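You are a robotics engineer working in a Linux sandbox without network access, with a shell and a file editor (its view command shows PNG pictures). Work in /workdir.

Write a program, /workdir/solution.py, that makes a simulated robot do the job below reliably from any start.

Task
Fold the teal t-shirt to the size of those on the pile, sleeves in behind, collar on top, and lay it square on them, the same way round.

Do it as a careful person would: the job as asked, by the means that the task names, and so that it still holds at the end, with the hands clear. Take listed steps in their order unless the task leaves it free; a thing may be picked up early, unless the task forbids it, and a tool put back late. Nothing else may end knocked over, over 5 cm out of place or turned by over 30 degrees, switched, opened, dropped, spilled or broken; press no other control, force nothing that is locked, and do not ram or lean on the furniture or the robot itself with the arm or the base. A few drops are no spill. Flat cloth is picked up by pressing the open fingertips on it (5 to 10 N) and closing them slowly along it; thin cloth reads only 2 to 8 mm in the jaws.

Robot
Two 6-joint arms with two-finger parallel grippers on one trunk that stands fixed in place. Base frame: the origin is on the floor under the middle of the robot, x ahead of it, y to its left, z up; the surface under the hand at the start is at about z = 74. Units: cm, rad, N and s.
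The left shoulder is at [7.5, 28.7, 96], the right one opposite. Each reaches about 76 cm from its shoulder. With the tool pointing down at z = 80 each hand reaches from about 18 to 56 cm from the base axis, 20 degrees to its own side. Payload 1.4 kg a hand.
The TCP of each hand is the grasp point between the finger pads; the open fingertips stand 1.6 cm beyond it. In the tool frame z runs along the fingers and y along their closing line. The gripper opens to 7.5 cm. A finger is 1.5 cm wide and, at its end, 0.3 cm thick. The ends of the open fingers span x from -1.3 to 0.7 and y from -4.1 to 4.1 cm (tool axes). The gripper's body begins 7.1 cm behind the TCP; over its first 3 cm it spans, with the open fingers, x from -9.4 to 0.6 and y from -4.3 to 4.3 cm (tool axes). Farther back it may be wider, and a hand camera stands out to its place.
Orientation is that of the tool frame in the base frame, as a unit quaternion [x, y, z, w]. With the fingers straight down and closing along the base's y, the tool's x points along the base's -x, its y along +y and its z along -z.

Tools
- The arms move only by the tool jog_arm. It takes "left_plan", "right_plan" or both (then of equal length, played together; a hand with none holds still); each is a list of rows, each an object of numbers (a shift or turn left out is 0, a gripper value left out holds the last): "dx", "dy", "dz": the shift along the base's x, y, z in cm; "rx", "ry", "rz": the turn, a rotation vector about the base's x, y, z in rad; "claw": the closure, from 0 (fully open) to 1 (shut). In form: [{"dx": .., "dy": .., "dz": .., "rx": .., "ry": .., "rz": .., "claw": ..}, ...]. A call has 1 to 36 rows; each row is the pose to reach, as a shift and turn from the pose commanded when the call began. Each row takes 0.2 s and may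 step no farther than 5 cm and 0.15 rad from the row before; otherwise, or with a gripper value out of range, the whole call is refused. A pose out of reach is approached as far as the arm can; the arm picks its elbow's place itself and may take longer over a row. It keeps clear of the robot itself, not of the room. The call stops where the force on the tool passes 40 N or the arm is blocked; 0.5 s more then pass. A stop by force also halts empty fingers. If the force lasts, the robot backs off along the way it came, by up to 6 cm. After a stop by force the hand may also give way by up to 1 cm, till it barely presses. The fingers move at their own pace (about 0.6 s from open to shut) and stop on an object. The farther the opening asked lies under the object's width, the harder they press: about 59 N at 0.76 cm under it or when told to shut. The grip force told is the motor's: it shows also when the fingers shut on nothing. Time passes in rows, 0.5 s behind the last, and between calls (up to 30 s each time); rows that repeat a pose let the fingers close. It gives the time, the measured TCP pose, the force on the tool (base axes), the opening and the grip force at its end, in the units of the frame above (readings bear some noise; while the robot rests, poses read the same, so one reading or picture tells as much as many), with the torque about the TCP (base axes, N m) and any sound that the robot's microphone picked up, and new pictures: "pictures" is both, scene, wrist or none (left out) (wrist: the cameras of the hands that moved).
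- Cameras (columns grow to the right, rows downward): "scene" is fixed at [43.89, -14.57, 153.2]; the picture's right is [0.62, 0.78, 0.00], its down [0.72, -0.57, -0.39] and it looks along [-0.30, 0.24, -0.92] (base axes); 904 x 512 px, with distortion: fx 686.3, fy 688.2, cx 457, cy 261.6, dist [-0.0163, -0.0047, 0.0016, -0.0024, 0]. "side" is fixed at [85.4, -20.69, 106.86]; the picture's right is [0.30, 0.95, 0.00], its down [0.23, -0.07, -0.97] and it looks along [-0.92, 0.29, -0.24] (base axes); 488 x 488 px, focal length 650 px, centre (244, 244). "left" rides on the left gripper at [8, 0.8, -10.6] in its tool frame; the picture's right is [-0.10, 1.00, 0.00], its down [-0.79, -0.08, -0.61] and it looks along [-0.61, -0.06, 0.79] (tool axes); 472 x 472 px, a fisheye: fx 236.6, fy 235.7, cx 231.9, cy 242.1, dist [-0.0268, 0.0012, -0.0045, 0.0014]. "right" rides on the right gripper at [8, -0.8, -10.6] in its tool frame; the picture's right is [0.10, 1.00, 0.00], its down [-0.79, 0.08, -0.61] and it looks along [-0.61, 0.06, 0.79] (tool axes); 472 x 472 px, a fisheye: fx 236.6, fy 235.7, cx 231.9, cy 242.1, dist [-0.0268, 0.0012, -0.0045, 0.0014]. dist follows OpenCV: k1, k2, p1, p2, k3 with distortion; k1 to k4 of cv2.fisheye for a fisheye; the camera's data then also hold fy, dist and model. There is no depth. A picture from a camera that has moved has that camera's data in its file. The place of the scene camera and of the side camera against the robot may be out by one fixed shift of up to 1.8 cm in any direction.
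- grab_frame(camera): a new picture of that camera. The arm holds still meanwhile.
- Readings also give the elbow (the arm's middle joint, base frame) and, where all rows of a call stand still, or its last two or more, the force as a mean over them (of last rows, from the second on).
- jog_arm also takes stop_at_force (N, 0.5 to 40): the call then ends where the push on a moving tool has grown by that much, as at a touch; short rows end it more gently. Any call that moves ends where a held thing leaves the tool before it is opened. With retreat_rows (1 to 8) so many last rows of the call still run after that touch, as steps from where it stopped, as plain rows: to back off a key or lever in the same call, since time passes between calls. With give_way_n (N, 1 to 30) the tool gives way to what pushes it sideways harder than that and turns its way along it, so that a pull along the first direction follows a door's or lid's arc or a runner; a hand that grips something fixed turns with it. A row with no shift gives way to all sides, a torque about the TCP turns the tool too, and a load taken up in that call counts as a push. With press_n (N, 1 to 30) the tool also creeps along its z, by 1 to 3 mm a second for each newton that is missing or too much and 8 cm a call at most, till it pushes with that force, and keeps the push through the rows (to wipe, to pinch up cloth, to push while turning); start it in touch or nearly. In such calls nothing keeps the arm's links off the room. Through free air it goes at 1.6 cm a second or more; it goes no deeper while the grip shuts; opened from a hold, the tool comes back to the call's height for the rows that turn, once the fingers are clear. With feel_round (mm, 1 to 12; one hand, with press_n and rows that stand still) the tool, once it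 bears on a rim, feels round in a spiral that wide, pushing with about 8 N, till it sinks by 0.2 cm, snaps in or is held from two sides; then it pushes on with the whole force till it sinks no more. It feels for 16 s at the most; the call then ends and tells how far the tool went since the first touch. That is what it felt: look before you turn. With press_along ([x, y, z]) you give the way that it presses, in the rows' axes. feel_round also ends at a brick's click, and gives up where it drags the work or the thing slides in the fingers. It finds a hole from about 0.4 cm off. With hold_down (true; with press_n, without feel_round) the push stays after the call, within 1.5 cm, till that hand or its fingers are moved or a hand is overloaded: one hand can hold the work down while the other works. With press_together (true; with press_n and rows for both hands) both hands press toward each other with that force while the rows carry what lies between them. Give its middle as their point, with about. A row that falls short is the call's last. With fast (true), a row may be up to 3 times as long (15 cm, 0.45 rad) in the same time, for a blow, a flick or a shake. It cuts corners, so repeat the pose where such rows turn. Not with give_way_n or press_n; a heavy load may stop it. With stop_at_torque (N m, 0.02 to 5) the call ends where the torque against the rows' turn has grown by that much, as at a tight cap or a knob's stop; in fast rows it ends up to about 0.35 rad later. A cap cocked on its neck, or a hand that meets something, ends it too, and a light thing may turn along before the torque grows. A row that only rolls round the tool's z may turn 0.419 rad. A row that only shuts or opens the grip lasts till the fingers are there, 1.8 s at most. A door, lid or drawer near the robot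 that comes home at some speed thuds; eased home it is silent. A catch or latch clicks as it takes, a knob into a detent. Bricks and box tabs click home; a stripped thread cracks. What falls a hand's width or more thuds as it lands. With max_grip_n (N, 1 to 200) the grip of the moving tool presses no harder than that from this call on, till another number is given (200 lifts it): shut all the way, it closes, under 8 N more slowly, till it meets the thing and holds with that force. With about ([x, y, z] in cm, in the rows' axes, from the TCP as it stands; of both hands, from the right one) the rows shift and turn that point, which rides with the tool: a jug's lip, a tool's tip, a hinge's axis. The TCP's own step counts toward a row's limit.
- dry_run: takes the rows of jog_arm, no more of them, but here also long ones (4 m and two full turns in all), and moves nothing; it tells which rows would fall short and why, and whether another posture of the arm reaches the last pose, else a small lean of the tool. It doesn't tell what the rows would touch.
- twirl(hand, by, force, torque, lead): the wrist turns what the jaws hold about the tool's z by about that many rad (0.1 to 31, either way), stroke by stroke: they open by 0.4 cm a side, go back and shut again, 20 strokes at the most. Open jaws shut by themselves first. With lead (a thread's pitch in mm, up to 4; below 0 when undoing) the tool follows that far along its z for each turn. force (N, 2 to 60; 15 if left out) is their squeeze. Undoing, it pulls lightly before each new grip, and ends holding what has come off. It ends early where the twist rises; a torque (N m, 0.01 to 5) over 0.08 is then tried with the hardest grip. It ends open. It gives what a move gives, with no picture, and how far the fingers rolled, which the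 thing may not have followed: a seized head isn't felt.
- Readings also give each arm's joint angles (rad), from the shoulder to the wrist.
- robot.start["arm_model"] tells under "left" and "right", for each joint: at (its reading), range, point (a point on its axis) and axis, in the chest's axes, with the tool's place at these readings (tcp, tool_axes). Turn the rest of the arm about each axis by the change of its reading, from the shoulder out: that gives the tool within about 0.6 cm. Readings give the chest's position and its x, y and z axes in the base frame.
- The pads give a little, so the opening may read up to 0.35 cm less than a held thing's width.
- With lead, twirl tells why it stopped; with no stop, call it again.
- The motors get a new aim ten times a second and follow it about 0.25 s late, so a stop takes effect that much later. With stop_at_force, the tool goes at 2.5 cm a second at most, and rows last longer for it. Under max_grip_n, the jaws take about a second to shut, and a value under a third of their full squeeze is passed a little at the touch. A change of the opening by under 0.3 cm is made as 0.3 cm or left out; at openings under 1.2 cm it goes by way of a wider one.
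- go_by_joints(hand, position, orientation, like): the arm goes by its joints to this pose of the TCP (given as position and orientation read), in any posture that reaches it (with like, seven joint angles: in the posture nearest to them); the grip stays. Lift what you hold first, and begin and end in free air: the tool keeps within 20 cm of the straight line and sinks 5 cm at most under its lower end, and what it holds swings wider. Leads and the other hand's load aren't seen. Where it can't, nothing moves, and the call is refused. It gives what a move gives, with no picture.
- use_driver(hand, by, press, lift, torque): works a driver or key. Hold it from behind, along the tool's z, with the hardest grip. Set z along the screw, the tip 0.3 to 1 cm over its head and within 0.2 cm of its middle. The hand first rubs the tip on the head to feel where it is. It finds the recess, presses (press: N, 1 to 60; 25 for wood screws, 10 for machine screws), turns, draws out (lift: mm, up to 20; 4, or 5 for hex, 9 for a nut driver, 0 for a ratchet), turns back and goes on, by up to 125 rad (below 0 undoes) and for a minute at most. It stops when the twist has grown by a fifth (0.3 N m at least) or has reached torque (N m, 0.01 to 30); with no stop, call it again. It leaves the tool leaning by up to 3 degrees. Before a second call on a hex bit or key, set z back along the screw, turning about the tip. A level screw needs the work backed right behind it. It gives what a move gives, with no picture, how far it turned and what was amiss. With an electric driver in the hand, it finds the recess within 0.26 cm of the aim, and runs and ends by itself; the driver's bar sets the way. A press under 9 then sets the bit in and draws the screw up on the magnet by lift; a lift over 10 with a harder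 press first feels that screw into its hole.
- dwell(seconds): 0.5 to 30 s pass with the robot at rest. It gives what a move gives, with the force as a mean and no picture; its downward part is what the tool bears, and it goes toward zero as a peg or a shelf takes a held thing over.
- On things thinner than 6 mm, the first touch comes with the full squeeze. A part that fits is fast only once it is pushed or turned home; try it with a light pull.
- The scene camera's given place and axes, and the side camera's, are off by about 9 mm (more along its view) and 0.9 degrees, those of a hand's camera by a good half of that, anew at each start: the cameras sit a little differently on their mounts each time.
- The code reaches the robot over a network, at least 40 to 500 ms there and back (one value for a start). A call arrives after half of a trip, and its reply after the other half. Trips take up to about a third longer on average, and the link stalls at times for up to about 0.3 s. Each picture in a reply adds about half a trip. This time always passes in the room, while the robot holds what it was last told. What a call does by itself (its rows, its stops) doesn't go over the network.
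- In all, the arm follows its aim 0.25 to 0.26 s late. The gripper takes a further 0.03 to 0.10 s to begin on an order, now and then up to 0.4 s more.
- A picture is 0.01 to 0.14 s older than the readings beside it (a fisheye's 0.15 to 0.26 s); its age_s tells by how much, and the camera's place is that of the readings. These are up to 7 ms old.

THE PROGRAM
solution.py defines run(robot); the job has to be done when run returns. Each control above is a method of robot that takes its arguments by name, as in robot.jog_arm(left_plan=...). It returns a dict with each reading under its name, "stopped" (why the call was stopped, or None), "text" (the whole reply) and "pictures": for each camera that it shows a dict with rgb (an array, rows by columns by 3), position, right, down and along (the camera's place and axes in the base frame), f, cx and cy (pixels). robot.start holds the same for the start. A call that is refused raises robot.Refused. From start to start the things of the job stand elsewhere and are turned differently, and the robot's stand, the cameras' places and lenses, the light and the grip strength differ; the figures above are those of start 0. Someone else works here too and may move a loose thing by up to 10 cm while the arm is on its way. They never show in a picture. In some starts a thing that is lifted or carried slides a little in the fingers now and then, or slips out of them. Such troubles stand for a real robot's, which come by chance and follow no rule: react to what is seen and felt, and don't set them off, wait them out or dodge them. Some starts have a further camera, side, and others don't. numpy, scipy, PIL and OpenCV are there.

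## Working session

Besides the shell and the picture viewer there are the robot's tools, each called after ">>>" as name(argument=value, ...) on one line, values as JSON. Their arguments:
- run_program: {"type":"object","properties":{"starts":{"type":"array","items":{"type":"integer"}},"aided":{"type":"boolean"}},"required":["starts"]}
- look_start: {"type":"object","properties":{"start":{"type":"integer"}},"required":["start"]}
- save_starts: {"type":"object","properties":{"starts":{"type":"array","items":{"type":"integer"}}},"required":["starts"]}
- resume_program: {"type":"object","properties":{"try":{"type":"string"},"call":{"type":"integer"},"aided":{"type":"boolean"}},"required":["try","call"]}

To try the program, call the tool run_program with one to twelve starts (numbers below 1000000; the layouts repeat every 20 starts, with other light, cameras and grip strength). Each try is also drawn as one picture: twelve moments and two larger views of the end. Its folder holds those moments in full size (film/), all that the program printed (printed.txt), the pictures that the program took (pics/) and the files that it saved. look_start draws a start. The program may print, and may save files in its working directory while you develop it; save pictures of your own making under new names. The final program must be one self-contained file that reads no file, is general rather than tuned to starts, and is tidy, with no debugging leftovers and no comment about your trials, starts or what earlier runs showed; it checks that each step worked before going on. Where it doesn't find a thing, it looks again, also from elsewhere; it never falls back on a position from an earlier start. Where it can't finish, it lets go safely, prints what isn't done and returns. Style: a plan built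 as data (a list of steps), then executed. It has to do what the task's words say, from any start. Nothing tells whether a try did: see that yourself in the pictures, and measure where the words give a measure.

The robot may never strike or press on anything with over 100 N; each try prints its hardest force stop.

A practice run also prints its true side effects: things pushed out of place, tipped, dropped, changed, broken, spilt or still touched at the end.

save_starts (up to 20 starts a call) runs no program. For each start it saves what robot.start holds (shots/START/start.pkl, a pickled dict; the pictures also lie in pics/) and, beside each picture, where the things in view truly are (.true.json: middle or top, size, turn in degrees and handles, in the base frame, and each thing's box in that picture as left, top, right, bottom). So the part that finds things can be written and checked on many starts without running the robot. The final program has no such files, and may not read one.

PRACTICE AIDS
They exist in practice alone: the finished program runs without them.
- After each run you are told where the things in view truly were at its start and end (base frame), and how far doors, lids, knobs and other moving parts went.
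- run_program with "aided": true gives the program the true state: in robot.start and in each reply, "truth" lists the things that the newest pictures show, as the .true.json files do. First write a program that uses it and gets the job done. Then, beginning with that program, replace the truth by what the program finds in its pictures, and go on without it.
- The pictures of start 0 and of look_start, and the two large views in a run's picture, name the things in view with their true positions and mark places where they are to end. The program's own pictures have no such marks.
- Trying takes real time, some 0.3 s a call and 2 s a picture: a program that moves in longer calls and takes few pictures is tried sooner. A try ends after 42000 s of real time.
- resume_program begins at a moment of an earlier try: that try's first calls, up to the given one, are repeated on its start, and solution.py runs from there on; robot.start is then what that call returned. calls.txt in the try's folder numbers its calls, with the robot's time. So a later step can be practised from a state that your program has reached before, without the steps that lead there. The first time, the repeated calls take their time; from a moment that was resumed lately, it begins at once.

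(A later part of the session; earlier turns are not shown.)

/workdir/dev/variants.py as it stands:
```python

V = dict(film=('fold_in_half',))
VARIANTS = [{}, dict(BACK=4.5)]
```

```bash
cd /workdir && ls && wc -l src/* dev/variants.py dev/harness.py && cat src/e_job.py
```

```text
__pycache__
dev
old
pics
runs
shots
solution.py
src
start0
view
   61 src/a_head.py
  149 src/b_view.py
  277 src/c_arm.py
  128 src/d_shape.py
  586 src/e_job.py
    3 dev/variants.py
   60 dev/harness.py
 1264 total
# ------------------------------------------------------------------ the job

UP = np.array([0, 0, 1.0])
SIDES = {"left": -1, "right": 1}    # on which side of the shirt each hand holds it
PILE_TOP = TABLE + 4.2
PRESS = 7.0                         # N on the fingertips while they pinch
NOTHING = 0.07                      # fingers shut farther than this hold no cloth
TOLERANCE = 2.5                     # of the folded shirt's size and edges against the pile's

LEFT_PARKED = Goal(np.array([33.0, 36, 93]), pointing(-30, 5), OPEN)
SHIRT_VIEWS = [Goal(np.array([30.0, -3, 101]), pointing(5, 22), OPEN),
               Goal(np.array([36.0, -7, 99]), pointing(22, 22), OPEN),
               Goal(np.array([36.0, -14, 99]), pointing(0, 22), OPEN)]
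FOLDED_VIEWS = [Goal(np.array([32.0, -1, 99]), pointing(5, 13), OPEN),
                Goal(np.array([28.0, -8, 101]), pointing(0, 10), OPEN)] + SHIRT_VIEWS
PILE_VIEWS = [Goal(np.array([34.0, -37, 99]), pointing(0, 15), OPEN),
              Goal(np.array([38.0, -30, 100]), pointing(-10, 22), OPEN),
              Goal(np.array([30.0, -44, 100]), pointing(0, 14), OPEN),
              Goal(np.array([30.0, -22, 100]), pointing(0, 14), OPEN)]

# Coming down on the cloth: height, share of the press.
DESCENT = [(2.5, 0), (1.5, 0), (0.8, 0), (0.3, 0), (-0.1, 0), (-0.1, 0.33), (-0.1, 0.67), (-0.1, 1)]
# Letting go, so that the held end falls over forward: how far on, height.
BRUSH = [(0.5, 0), (1.2, 0), (2.0, 0.2), (3.5, 0.8), (2.5, 9)]
# Laying the shirt out, for the near hem corner and the near shoulder: ahead of the near edge's place, height, lean.
LAYING = {"left": [(18.8, 24, 25), (26.8, 39.5, 50), (26.8, 39.5, 50), (24.8, 31, 40), (6.8, 16.5, 10),
                   (-3.6, 5.4, 0), (-0.45, 3.9, 0), (1.7, 1.8, 0)],
          "right": [(21.1, 23, 25), (29.1, 38.5, 50), (29.1, 38.5, 50), (27.1, 28, 40), (9.1, 11.5, 10),
                    (3.1, 3, 0), (2.4, 2, 0), (2.1, 1.6, 0)]}
FAR_FOLD = {"left": 19.8, "right": 18.4}    # how far from the near edge the hem and the sleeve are folded over
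# Bringing the shoulders over: short of their place, height, share of the turning over, share of the last pose.
OVER = [(24, 17, 0.35, 0), (16.2, 17, 0.57, 0), (9.5, 11, 0.75, 0.3), (2.9, 5, 0.92, 0.8), (0, 2.8, 1, 1)]
LAND_LEAN = {"left": 20, "right": -13}
LAND = {"left": (2.6, 0.9), "right": (1.9, 1.0)}    # of the shoulders: beyond the hem, away from the robot
DRIFT = 0.5
HOLD = {"left": (1.7, 2.9), "right": (1.9, 2.3)}    # where it is carried: in from the hem, in from the side
HEM_SLACK = {"left": 0.7, "right": 0.0}
# Ways to carry it, the best first: how much farther in the left hand pinches; how the hands point as they
# lay it down (heading of the left, lean of the right); yaw and lean of each hand as it pinches.
CARRY_WAYS = [(*change, *landing, *hands) for change in ((0, 0), (1.2, 0), (0, 2.5))
              for landing in ((-38, 48), (-55, 32)) for hands in (
    ((-160, 28), (-15, 24)), ((-160, 18), (-15, 24)), ((-170, 20), (-10, 28)), ((-145, 20), (-25, 28)))]
CAMERA_CLEAR = (34.5, 38), (22, 48)     # at these x, a hand that leans farther meets the body with its camera
# Letting go on the pile: forward, outward, height.
SLIP_OUT = [(0, 0.5, 0), (0.2, 1.5, 0), (0.5, 2.5, 0.5), (0.5, 2.8, 9)]
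SLIP_OPEN = 3.5
AHEAD, ASIDE, TAUT, ROLL = 0.6, 0.0, 1.2, {'left': 0, 'right': 5}
EASE = 1.0
LANDING = [(0.95, 0.97, 1), (0.68, 0.83, 1), (0.38, 0.62, 0.6), (0.18, 0.43, 0.3), (0.1, 0.2, 0.1)]
BACK, RELEASE, NEAREST_HUNG = 2, 2.6, 19.5
SHOULDER, SQUARE_OVER = np.array([1.0, 0.7]), 2.2
PUSH_HEIGHT, PUSH_LEANS = 0.9, [(4,), (15,)]


def require(condition, fault, kind=Trouble):
    if not condition:
        raise kind(fault)


def above(frame):
    """A station from which to look down on a folded shirt."""
    return Goal(at(np.clip(frame.origin - [5, 0], [28, -46], [40, -10]), 100), pointing(0, 14), OPEN)


def glide(start, end, part):
    """A frame on the arc from one frame to the other."""
    turn, chord = end.angle - start.angle, end.origin - start.origin
    way = np.linalg.norm(chord) * toward(bearing(chord) + (part - 1) * turn / 2)
    return Frame(start.origin + part * way, start.angle + part * turn)


def arch(start, end, rise):
    """Goals from one place over to the other, as high as the cloth in the hand allows."""
    return [between(start, end, part).moved(UP * rise * (1 - abs(2 * part - 1) ** 1.5))
            for part in np.linspace(0, 1, 9)[1:]]


def brushed(path, way, opening=3.5):
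    """The path, and then goals that open the fingers and brush the held end over, along the way."""
    return path + [path[-1].moved(at(far * way, high), opening=opening) for far, high in BRUSH]


def crossed(arm, tip, yaw, turned=0.0, more=0.0):
    """A goal for a hand that holds one of two corners side by side: the hands lean past each other.

    The more the corners have turned from lying along x to lying along y, the less that is needed.
    """
    out = (tip - arm.points[0])[:2]
    if arm.name == "left":
        least = more + np.interp(np.linalg.norm(out), [30, 58], [30, 48 - 10 * turned])
        return arm.leaning(tip, yaw, least, 70, min(bearing(out), -65 - 1.1 * more))
    return arm.leaning(tip, yaw, more + 28 * (1 - turned), 60, 78 + turned * (bearing(out) - 78))


class Job:
    """What is known of the scene, and the steps of the work with their checks."""

    def __init__(self, robot):
        self.hands = Hands(robot)
        for name in HANDS:
            if name in robot.start["pictures"]:
                self.hands[name].view(robot.start["pictures"][name])
        self.room = -np.inf, np.inf     # from which x to which x the table is clear
        self.seen = None                # the last map: its colours, and what of it was in sight
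        self.shirt = None               # the shirt's outline
        self.pile = self.size = None    # a frame from the pile's middle toward its collar; its length and width
        self.hem = None                 # a frame from the middle of the hem, before it was covered; its width
        self.home = None                # that frame before the pile was slid
        self.beneath = None             # that frame in the shirt's, once the shirt hides the pile

    # -------------------------------------------------------------- looking

    def survey(self, what, find, height, stations):
        """Look from one station after another till the whole thing is in sight."""
        colours, seen = np.zeros(MAP_XY.shape[:2] + (3,), np.uint8), np.zeros(MAP_XY.shape[:2], bool)
        found = None
        for station in stations:
            self.hands.move({"left": [LEFT_PARKED], "right": [station]}, step=4.5, wait=1)
            new, sight = self.hands.view("right").from_above(height)
            kept = seen & (bool(found) | ~sight)
            colours, seen = np.where(kept[..., None], colours, new), kept | sight
            found = find(colours, seen)
            if found and found.hidden < 0.01:
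                break
        require(found and found.hidden < 0.1, f"the {what} is not in sight")
        self.seen = colours, seen
        return found

    def look_at_shirt(self, height, stations):
        self.shirt = self.survey("shirt", partial(find_shirt, farthest=self.room[1]), height, stations)

    def look_at_pile(self):
        stations = ([above(self.pile)] if self.pile else []) + PILE_VIEWS
        if self.beneath:
            self.look_at_shirt(PILE_TOP + 0.9, stations)
            box = self.shirt.box(self.pile.angle)[0]
            self.pile = Frame(box.point(*self.beneath.origin), box.angle + self.beneath.angle)
        else:
            outline = self.survey("pile", find_pile, PILE_TOP - 1.2, stations)
            box, *size = outline.box(bearing(outline.centre - print_on(outline, self.seen[0])))
            self.pile, self.size = Frame(box.point(0.6, -0.15), box.angle - 1.3), np.array(size) + [1.2, 0.8]
        note("pile", pile=self.pile, size=self.size)

    def shirt_frame(self):
        """A frame along the shirt's folded near edge, from the collar toward the hem, and the outline in it."""
        s, t = Frame(self.shirt.centre, 90).local(self.shirt.points).T
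        edge = fit_line(self.shirt.points[(s > s.min() + 7) & (s < s.max() - 4) & (t < 0)], 90)
        frame = Frame(edge.point(edge.local(self.shirt.points)[:, 0].min(), 0), edge.angle)
        return frame, frame.local(self.shirt.points)

    def collar_end(self):
        """A frame from the foot of the halved shirt's print, and places across it where the chest ends too soon."""
        box = self.shirt.box(90)[0]
        frame = Frame(box.point(box.local(self.shirt.print)[:, 0].min(), 0), box.angle)
        s, t = frame.local(self.shirt.points).T
        places = np.linspace(-7, 7, 8)
        ends = np.array([s[np.abs(t - place) < 0.8].max(initial=0) for place in places])
        note("collar", ends=ends)
        return frame, places[ends < 13.6]

    # -------------------------------------------------------------- handling

    def first_possible(self, plan, choices, pinching=True):
        """The paths of the first choice that the arms can follow."""
        for choice in choices:
            try:
                paths = plan(*choice)
            except OutOfReach:
                note("unreachable", choice=choice)
                continue
            if self.hands.can_do({name: [path[0].moved(6 * UP), path[0]._replace(push=PRESS)] * pinching + path
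                                  for name, path in paths.items()}):
                note("chosen", choice=choice)
                return paths
        raise OutOfReach("the arms cannot get there together")

    def aim_at(self, grips, height):
        """Look at these places on the shirt from close above. Gives the shift that puts each hand right."""
        self.hands.move({name: [goal.moved(6 * UP)] for name, goal in grips.items()}, step=4.5, wait=1)
        shifts = {}
        for name, goal in grips.items():
            slip, doubt = slip_of(self.hands.view(name), self.shirt, goal.tip, height)
            note("slip", name=name, slip=slip, doubt=doubt, goal=goal)
            require(doubt < 0.55 and np.linalg.norm(slip[:2]) < 3.5, "the shirt is not where it was seen")
            shifts[name] = at(-slip, 0)
        return shifts

    def pinch(self, grips):
        """Come down from close above till the open fingertips press on the cloth, and shut them."""
        self.hands.move({name: [goal.moved(z * UP, push=part * PRESS) for z, part in DESCENT]
                         for name, goal in grips.items()}, step=2.0)
        for _ in range(4):
            light = [name for name in grips if self.hands[name].force[2] < PRESS]
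            if light:
                self.hands.move({name: [self.hands[name].goal.moved(-0.4 * UP)] for name in light})
        self.hands.move({name: [self.hands[name].goal._replace(opening=0.0)] for name in grips}, wait=1)
        note("held", widths={name: self.hands[name].opening for name in grips})
        require(all(self.hands[name].opening > NOTHING for name in grips), "the fingers shut on nothing")

    def let_go(self, paths):
        """Open the fingers, and only then follow the paths.

        The hands first stop pulling against each other: if one let go sooner, the other would drag the cloth.
        """
        goals = {name: self.hands[name].goal for name in paths}
        if len(goals) > 1:
            line = at(unit((goals["left"].tip - goals["right"].tip)[:2]), 0)
            gaps = [self.hands[name].miss() @ line for name in HANDS]
            ease = EASE * max(gaps[1] - gaps[0], 0) / 2
            goals = {name: goal.moved(SIDES[name] * ease * line) for name, goal in goals.items()}
        self.hands.move({name: [goal, goal, goal._replace(opening=paths[name][0].opening)]
                         for name, goal in goals.items()}, wait=1)
        self.hands.move(paths, step=3)

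    def handle(self, paths, height, legs):
        """Pinch the cloth at the first goal of each path, follow it in legs of (goals, cm a row), and let go.

        If the cloth slips or a hand is stopped, what is still held is laid down: where it was, or,
        in the last leg, where it was to go.
        """
        shifts = self.aim_at({name: path[0] for name, path in paths.items()}, height)
        paths = {name: [goal.moved(shifts[name]) for goal in path] for name, path in paths.items()}
        self.pinch({name: path[0] for name, path in paths.items()})
        done = 1
        for number, (count, step) in enumerate(legs, 1):
            try:
                self.hands.move({name: path[done:done + count] for name, path in paths.items()}, step)
            except Trouble:
                self.hands.move({name: path[done + count - 1:] if number == len(legs) else
                                 path[done - 1:0:-1] + [path[0].moved(2 * UP, opening=0.0)]
                                 for name, path in paths.items()})
                raise
            done += count
        self.let_go({name: path[done:] for name, path in paths.items()})

    def clear_hands(self):
        """Open the hands where they are, and lift them."""
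        goals = {name: self.hands[name].goal for name in HANDS}
        goals = {name: goal._replace(opening=max(goal.opening, 3.5), push=0.0) for name, goal in goals.items()}
        with suppress(Trouble):
            self.hands.move({name: [goal, goal, goal.moved(UP * max(TABLE + 15 - goal.tip[2], 0))]
                             for name, goal in goals.items()})

    def push_pile(self, end):
        """Push the pile's side with the flat of the right hand's fingers, till its frame is there."""
        arm, start, turn = self.hands["right"], self.pile, end.angle - self.pile.angle
        along, across = Frame(start.origin, start.angle + turn / 2).local(end.origin)
        side, half = -np.sign(across), self.size[1] / 2
        s = np.clip(side * (half * along / across + 90 * np.radians(turn) / abs(across)), -6.2, 6.2)

        def goal(lean, part, gap, z):
            frame = glide(start, end, part)
            tip, out = at(frame.point(s, side * (half + 0.6 + gap)), TABLE + z), frame.angle - 90 * side
            for forward in np.radians(np.arange(0, 41, 2)):
                tool = turn_matrix(forward * at(frame.axes()[1], 0)) @ pointing(out, lean, out + 180)
                opening = 0.8 / max(np.sin(forward), 0.8 / OPEN)    # both fingers have to stay low
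                with suppress(OutOfReach):
                    return arm.reachable(Goal(tip + UP * np.sin(forward) * opening / 2, tool, opening))
            raise OutOfReach("the right hand cannot reach the pile's side")

        stages = [(0, 3, 10), (0, 3, 1.9), (0, 1.5, 1.4)]
        stages += [(part, 0, PUSH_HEIGHT) for part in np.linspace(0, 1, 2 + int(abs(across) / 3))]
< truncated lines 283-341 >
..., 3.5)])

    def check_laid_out(self):
        self.look_at_shirt(TABLE + 0.5, SHIRT_VIEWS)
        s, t = self.shirt_frame()[1].T
        note("laid", length=s.max(), width=t[s > 26].max(initial=0), sleeve=t[s < 24].max(), area=self.shirt.area)
        require(38 < s.max() < 48 and 22 < t[s > 26].max() < 32 and self.shirt.area > 950, "the shirt is not flat")

    def fold_far_side(self):
        """Fold in the far hem corner and the far sleeve, or the one of them that is still out."""
        frame, local = self.shirt_frame()
        hem = corner(local[local[:, 0] > local[:, 0].max() - 12], 1, 1) - [2.0, 0.6]
        cuff = corner(local[local[:, 0] < 24], -0.2, 1) + [1.0, -1.0]
        cuff[1] -= np.clip(frame.point(*cuff)[0] + 3.5 - self.room[1], 0, 6)
        note("flat", frame=frame, hem=hem, cuff=cuff)
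        paths = {}
        for name, (s, t), yaw, last in (("left", hem, -180, -180), ("right", cuff, -18, 0)):
            span = max(t - 1.5 - FAR_FOLD[name], 3.5)
            if t > self.size[1] + 1.5:
                grip = self.hands[name].upright(at(frame.point(s, t), TABLE + 0.2), frame.angle + yaw, 4.5)
                end = Goal(at(frame.point(s, t - 2 * span - 0.2), TABLE + 2.2),
                           pointing(frame.angle + last, 25, frame.angle - 90), 0.0)
                paths[name] = brushed([grip] + arch(grip, end, 0.8 * span), toward(frame.angle + 90))
        require(paths, "there is no corner to fold the far side by")
        self.handle(paths, TABLE + 0.5, [(8, 3)])

    def check_strip(self):
        self.look_at_shirt(TABLE + 0.8, FOLDED_VIEWS)
        s, t = self.shirt_frame()[1].T
        note("strip", length=s.max(), widths=[t[np.abs(s - place) < 2].max(initial=0) for place in (7, 15, 23, 31, 39)])
        require(38 < s.max() < 48, "the shirt is rucked up")
        require(t.max() < self.size[1] + 3, "the far side sticks out")

    def fold_in_half(self):
        """Take both shoulders, draw the shirt to the middle of the table and fold the chest over onto the hem."""
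        frame, local = self.shirt_frame()
        s, t = local.T
        require(s.max() > 38, "the shirt does not lie at its full length")
        spots = {name: corner(local[s < 8], -0.6, side) + [0.6, -0.8 * side] for name, side in SIDES.items()}
        first = np.mean([spot[0] for spot in spots.values()])
        hem = np.median(s[(s > s.max() - 4) & (t > 2) & (t < 16)])
        drag = np.clip(frame.point(hem, 9)[1] - 8, 8, 22)
        land = hem - drag - first
        width = np.percentile(t[s > hem - 5], 90)
        self.hem = Frame(frame.point(hem, width / 2), frame.angle), width
        note("half", width=width, frame=frame, spots=spots, hem=hem, drag=drag, land=land)
        stages = [(first - 0.5, 5, 0, 0), (first - drag + 6, 15, 0, 0)]
        stages += [(land - short, z, over, last) for short, z, over, last in OVER]

        def plan(outward, *hands):
            paths = {}
            for name, (yaw, lean) in zip(HANDS, hands):
                arm, (s, t), yaw = self.hands[name], spots[name], yaw + frame.angle - 90
                path = [arm.upright(at(frame.point(s, t), TABLE + 0.3), yaw, 3.6, lean)]
                for along, z, over, last in stages:
                    beyond, away = LAND[name]
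                    place = frame.point(along + (1 - 2 * over) * (s - first) + over * beyond,
                                        t + (1 - last) * (outward + DRIFT) + last * (away - 0.5))
                    path.append(crossed(arm, at(place, TABLE + z), yaw, more=last * LAND_LEAN[name]))
                paths[name] = brushed(path, toward(frame.angle), 3.0)
            return paths

        choices = [(outward, *hands) for outward in (0, 2, 4) for hands in (((-70, 20), (72, 24)), ((-85, 28), (80, 20)))]
        self.handle(self.first_possible(plan, choices), TABLE + 0.8, [(2, 3), (2, 3), (3, 3)])

    def check_halved(self):
        self.look_at_shirt(TABLE + 1.5, FOLDED_VIEWS)
        _, length, width = self.shirt.box(90)
        note("halved", length=length, width=width)
        require(17 < length < 28 and width < 26 and len(self.shirt.print) > 40, "the chest does not lie on the hem")

    def smooth_collar(self):
        """Where the collar has stayed folded back, stroke it forward."""
        frame, short = self.collar_end()
        if len(short) > 1:
            t = np.clip(short.mean(), -3.5, 3.5)
            path = [self.hands["right"].upright(at(frame.point(s, t), TABLE + z), frame.angle - 10, 7.0, 35)
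                    for s, z in ((0, 11), (0.5, 4.5), (2, 3), (9, 3), (15, 2.7), (18, 3), (18.5, 12))]
            for leg in (path[:3], path[3:4], path[4:]):
                self.hands.move({"right": leg}, step=2.5)
            self.check_halved()

    def check_collar(self):
        require(len(self.collar_end()[1]) <= 1, "the collar is folded back")

    def unhandiness(self, pile):
        """By how many cm a pile with this frame lies too far, too near or too close to the shirt to lay it there."""
        length, width = self.size
        nearest = min(pile.point(s * length / 2, t * width / 2)[0] for s in (-1, 1) for t in (-1, 1))
        front, back = (np.linalg.norm(pile.point(s, 2 - width / 2) - self.hands["left"].points[0, :2])
                       for s in (length / 2 - 2, -length / 2))
        gap = (-pile.local(self.shirt.points[::4])[:, 1]).min() - width / 2
        return np.maximum([front - 64, back - 59, max(26, self.room[0] + 1) - nearest, 2 - gap], 0) @ [1, 0.5, 0.7, 2]

    def bring_pile_near(self):
        """The left hand cannot reach across to most places of the pile: slide the pile toward it."""
        self.slide_pile(self.unhandiness)

    def check_pile_near(self):
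        require(self.unhandiness(self.pile) < 6, "the pile is out of the left hand's reach")

    def carry_over(self):
        """Pinch all layers below both shoulders, lift the folded shirt and draw it onto the pile."""
        box, length, _ = self.shirt.box(90)
        local, whole, spots, openings = box.local(self.shirt.points), max(length, 21), {}, {}
        hem, hem_width = self.hem
        for name, side in SIDES.items():
            s = 25.25 - 0.35 * whole - length / 2 - HOLD[name][0]
            edge = np.median(local[(np.abs(local[:, 0] - s + 1) < 1.5) & (side * local[:, 1] > 5), 1])
            beyond = side * hem.local(box.point(s, edge))[1] - hem_width / 2 - HEM_SLACK[name]
            inside = HOLD[name][1] + np.clip(beyond, 0, 1.5)
            spots[name], openings[name] = np.array([s, edge - side * inside]), min(2 * inside + 1.4, OPEN)
        s = np.mean([spot[0] for spot in spots.values()])
        hang = s + length / 2
        start = Frame(box.point(s, 0), box.angle)
        angle = self.pile.angle
        place = Frame(self.pile.point(hang - whole / 2 + AHEAD, ASIDE + 0.03 * (angle - 14)), angle + 0.18 * (angle - 50))
        note("carry", openings=openings, box=box, length=length, width=_, spots=spots, pile=self.pile)

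        def stages(back):
            """The hands' middle, their height, the share of the turn to the pile's way, how far the shirt hangs."""
            lifted, hung = start.point(-0.6 * hang, 0), place.point(-back - hang, 0)
            return [(start.point(-0.5, 0), TABLE + 6, 0, 0), (start.point(-0.3 * hang, 0), TABLE + 0.75 * hang, 0, 0.3),
                    (lifted, TABLE + hang + 3, 0.1, 0.6),
                    *((lifted + part * (hung - lifted), PILE_TOP + hang + 2.5, turn, 1)
                      for part, turn in ((0.3, 0.45), (0.65, 0.85), (1, 1))),
                    *((place.origin + part * (hung - place.origin), PILE_TOP + high * hang, 1, hangs)
                      for part, high, hangs in LANDING), (place.origin, PILE_TOP + RELEASE, 1, 0)]

        def plan(inward, sooner, heading, pitch, *hands):
            back = min(BACK, place.origin[0] - hang - NEAREST_HUNG) - sooner
            paths, pitch = {}, min(pitch, np.interp(place.origin[0], *CAMERA_CLEAR))
            for (name, side), (yaw, lean) in zip(SIDES.items(), hands):
                arm, (ahead, t) = self.hands[name], spots[name] - [s, -inward * (name == "left")]
                path = [arm.upright(at(start.point(ahead, t), TABLE + 0.6), start.angle + yaw, openings[name], lean)]
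                roll = turn_matrix(np.radians(ROLL[name]) * side * at(start.axes()[0], 0))
                path[0] = path[0]._replace(tool=roll @ path[0].tool)
                for middle, z, turn, hangs in stages(back):
                    frame = Frame(middle, start.angle + turn * (place.angle - start.angle))
                    tip = at(frame.point(ahead * (1 - hangs), t + side * (TAUT + 0.5 * hangs)), z + ahead * hangs)
                    if turn < 1:
                        path.append(crossed(arm, tip, frame.angle + yaw, turn ** 2))
                    elif name == "left":
                        path.append(arm.leaning(tip, frame.angle + yaw, 38, 70, heading + (-65 - heading) * hangs))
                    else:
                        path.append(arm.leaning(tip, frame.angle + yaw, pitch * (1 - 0.75 * hangs), 70, frame.angle))
                paths[name] = path + [path[-1].moved(at(np.array([on, side * out]) @ place.axes(), z), opening=SLIP_OPEN)
                                      for on, out, z in SLIP_OUT]
            return paths

        self.handle(self.first_possible(plan, CARRY_WAYS), TABLE + 1.5, [(3, 3)] * 4)

    def look_on_pile(self):
        """Look at the shirt on the pile, which it hides, and keep in mind how the pile lies under it."""
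        self.look_at_shirt(PILE_TOP + 0.9, [above(self.pile)] + PILE_VIEWS)
        box = self.shirt.box(self.pile.angle)[0]
        if np.linalg.norm(box.origin - self.pile.origin) < 15:
            self.beneath = Frame(box.local(self.pile.origin), self.pile.angle - box.angle)
        note("placed", beneath=self.beneath, overhang=self.overhang(), ways=[way for _, _, way in self.shoulders()])

    def overhang(self):
        """By how much the shirt reaches beyond the pile's back and left edges, and its front and right ones."""
        low, high = np.percentile(self.pile.local(self.shirt.points), [4, 96], axis=0)
        return np.array([-low, high]) - self.size / 2

    def check_on_pile(self):
        self.look_on_pile()
        if not self.beneath:
            self.check_halved()
            self.look_at_pile()
            raise Trouble("the shirt still lies on the table")

    def shoulders(self):
        """For each side, the corner of the shoulder in the pile's frame, and its way out to the pile's corner."""
        local = self.pile.local(self.shirt.points)
        corners = {side: corner(local, 1, 0.7 * side) for side in SIDES.values()}
        return [(side, point, np.clip(self.size / 2 - SHOULDER - point * [1, side], 0, 3.5) * [1, side])
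                for side, point in corners.items()]

    def square_shoulders(self):
        """Draw a shoulder that falls short of the pile's corner out to it."""
        for _ in SIDES:
            side, point, way = max(self.shoulders(), key=lambda shoulder: np.linalg.norm(shoulder[2]))
            if np.linalg.norm(way) > SQUARE_OVER:
                note("shoulder", side=side, point=point, way=way)
                shift = at(0.8 * way @ self.pile.axes(), 0)
                tip = at(self.pile.point(*point - [1.6, 1.6 * side]), PILE_TOP + 0.4)
                grip = self.hands["right"].upright(tip, self.pile.angle, 4.0)
                self.hands.move({"right": [grip.moved(6 * UP)]}, step=4.5)
                self.pinch({"right": grip})
                self.hands.move({"right": [grip.moved(way, opening=0.0)
                                           for way in (2 * UP, shift + 2 * UP, shift + 0.6 * UP)]}, step=1)
                self.let_go({"right": [grip.moved(shift + 7 * UP)]})
                self.look_on_pile()

    def check_squared(self):
        overhang = self.overhang()
        require(np.abs(overhang).max() < TOLERANCE, "the shirt's edges are off the pile's", PastMending)
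        require(np.abs(overhang.sum(0)).max() < TOLERANCE, "the shirt has not the pile's size", PastMending)

    def displacement(self, pile):
        """By how many cm a pile with this frame is out of its place, 10 degrees counting as 1."""
        return np.linalg.norm(pile.origin - self.home.origin) + abs(pile.angle - self.home.angle) / 10

    def put_pile_back(self):
        if self.home:
            self.slide_pile(self.displacement)

    def check_pile_back(self):
        self.home and note("back", off=self.pile.local(self.home.origin), turn=self.home.angle - self.pile.angle)
        require(not self.home or np.linalg.norm(self.pile.origin - self.home.origin) < 4.5
                and abs(self.pile.angle - self.home.angle) < 25, "the pile is not back in its place")


# ------------------------------------------------------------------ the plan

class Step(NamedTuple):
    what: str
    do: Callable
    check: Callable
    anyway: bool = False    # done also after an earlier step has failed


PLAN = [
    Step("find the shirt and the pile", Job.find_things, Job.check_found),
    Step("lay the shirt out, its near side folded in", Job.lay_out, Job.check_laid_out),
    Step("fold the far side in", Job.fold_far_side, Job.check_strip),
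    Step("fold the shirt in half", Job.fold_in_half, Job.check_halved),
    Step("smooth the collar", Job.smooth_collar, Job.check_collar),
    Step("slide the pile into reach of both hands", Job.bring_pile_near, Job.check_pile_near),
    Step("lay the shirt square on the pile", Job.carry_over, Job.check_on_pile),
    Step("square the shoulders", Job.square_shoulders, Job.check_squared),
    Step("slide the pile back to its place", Job.put_pile_back, Job.check_pile_back, anyway=True),
]


def fault_in(action, job):
    """Do it. If it goes wrong, free the hands and give the reason."""
    try:
        action(job)
    except (Trouble, ValueError, IndexError, cv2.error) as trouble:
        note("trouble", text=traceback.format_exc()[-700:])
        job.clear_hands()
        return trouble if isinstance(trouble, Trouble) else Trouble("the shirt's outline cannot be made out")
    return None


def attempt(step, job):
    """Do the step till its check passes, three times at most. Gives what is then still amiss, or None."""
    for _ in range(3):
        mishap = fault_in(step.do, job)
        if mishap:
            print(f"While trying to {step.what}: {mishap}.")
        fault = fault_in(step.check, job)
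        if not fault or isinstance(fault, PastMending):
            break
    return fault


def run(robot):
    job, undone = Job(robot), []
    for step in PLAN:
        fault = attempt(step, job) if step.anyway or not undone else "an earlier step failed"
        if fault:
            undone.append(f"Not done: {step.what} ({fault}).")
    print("\n".join(undone) or "The shirt lies folded on the pile.")
```

View /workdir/view/g.jpg

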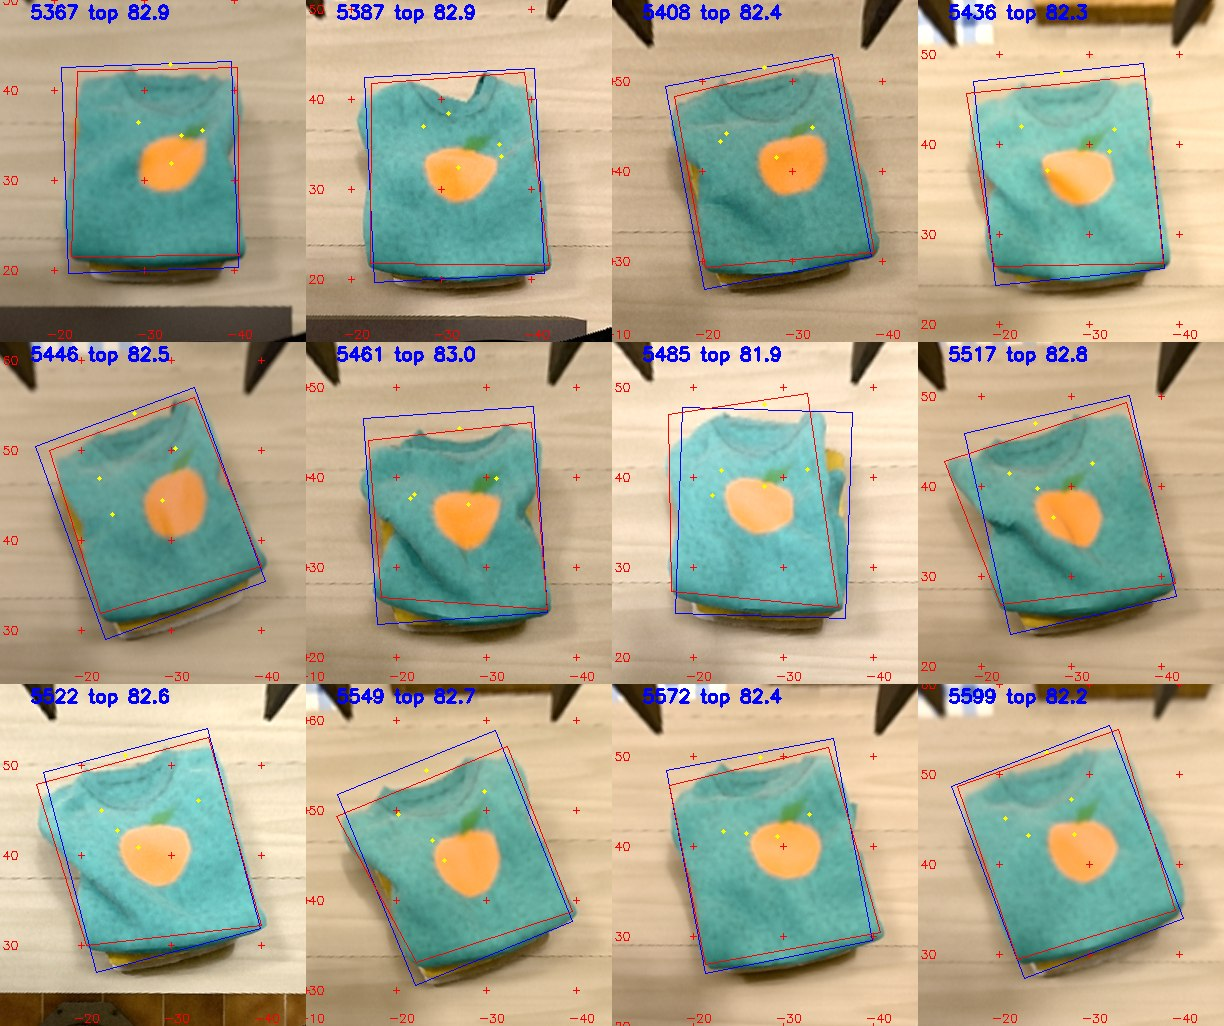

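```bash
cd /workdir && sed -n 280,345p src/e_job.py
```

```text
                    if abs(far) > 1 and abs(9.5 * np.tan(np.radians(drift)) + 90 * np.radians(turn) / abs(far)) < 9]
            end = min(ends, key=lambda end: end[0] + 8 * misfit(end[1]))[1]
            note("handy", now=self.pile, bad=misfit(self.pile), end=end, then=misfit(end))
            if misfit(self.pile) < misfit(end) + 1.5:
                return
            self.push_pile(end)
        self.look_at_pile()

    # -------------------------------------------------------------- the steps and their checks

    def find_things(self):
        self.look_at_pile()
        self.look_at_shirt(TABLE + 1, SHIRT_VIEWS)
        self.room = free_depth(*self.seen, self.shirt)
        self.hands.view("left")

    def check_found(self):
        require(self.pile and self.shirt, "the shirt or the pile is not in sight")

    def lay_out(self):
        """Lift the shirt by its near shoulder and hem corner; lay it flat, with the near side folded in."""
        first, second = max(self.shirt.hull_sides(), key=lambda side: np.linalg.norm(side[1] - side[0]))
        on_fold = np.abs(Frame(first, bearing(second - first)).local(self.shirt.points)[:, 1]) < 0.8
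        fold = fit_line(self.shirt.points[on_fold], 90)
        local = fold.local(self.shirt.points)
        hem = corner(local[local[:, 0] > local[:, 0].max() - 8], 1, 1)
        require(np.ptp(local[:, 0]) > 36 and hem[1] < 21, "the shirt's near hem corner does not show")
        grips = {"left": (hem - [2.3, 0.6], fold.angle - 185, 4.5),
                 "right": ((local[:, 0].min() + 1.3, 2.3), fold.angle + 2, 5.0)}

        near = np.clip(min(28, self.room[1] - 35), max(26.7, self.room[0] + 3.7), 32)
        pile_side = max(self.pile.point(s * self.size[0] / 2, -self.size[1] / 2)[1] for s in (-1, 1))
        shoulder = np.clip(pile_side + 5.5, -14, -10.5)
        note("place", near=near, shoulder=shoulder, room=self.room)
        paths = {}
        for name, y, way in (("left", shoulder + 38.3, toward(0)), ("right", shoulder, 0.7 * toward(180))):
            spot, yaw, opening = grips[name]
            grip = self.hands[name].upright(at(fold.point(*spot), TABLE + 0.2), yaw, opening)
            paths[name] = brushed([grip, grip.moved(7 * UP, opening=0.0)] + [
                Goal(np.array([near + x, y, TABLE + z]), pointing(90 * SIDES[name], lean, 0), 0.0)
                for x, z, lean in LAYING[name]], way)
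        self.handle(paths, TABLE + 1, [(4, 4.5), (5, 3.5)])

    def check_laid_out(self):
        self.look_at_shirt(TABLE + 0.5, SHIRT_VIEWS)
        s, t = self.shirt_frame()[1].T
        note("laid", length=s.max(), width=t[s > 26].max(initial=0), sleeve=t[s < 24].max(), area=self.shirt.area)
        require(38 < s.max() < 48 and 22 < t[s > 26].max() < 32 and self.shirt.area > 950, "the shirt is not flat")

    def fold_far_side(self):
        """Fold in the far hem corner and the far sleeve, or the one of them that is still out."""
        frame, local = self.shirt_frame()
        hem = corner(local[local[:, 0] > local[:, 0].max() - 12], 1, 1) - [2.0, 0.6]
        cuff = corner(local[local[:, 0] < 24], -0.2, 1) + [1.0, -1.0]
        cuff[1] -= np.clip(frame.point(*cuff)[0] + 3.5 - self.room[1], 0, 6)
        note("flat", frame=frame, hem=hem, cuff=cuff)
        paths = {}
        for name, (s, t), yaw, last in (("left", hem, -180, -180), ("right", cuff, -18, 0)):
            span = max(t - 1.5 - FAR_FOLD[name], 3.5)
            if t > self.size[1] + 1.5:
                grip = self.hands[name].upright(at(frame.point(s, t), TABLE + 0.2), frame.angle + yaw, 4.5)
                end = Goal(at(frame.point(s, t - 2 * span - 0.2), TABLE + 2.2),
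                           pointing(frame.angle + last, 25, frame.angle - 90), 0.0)
                paths[name] = brushed([grip] + arch(grip, end, 0.8 * span), toward(frame.angle + 90))
        require(paths, "there is no corner to fold the far side by")
        self.handle(paths, TABLE + 0.5, [(8, 3)])
```

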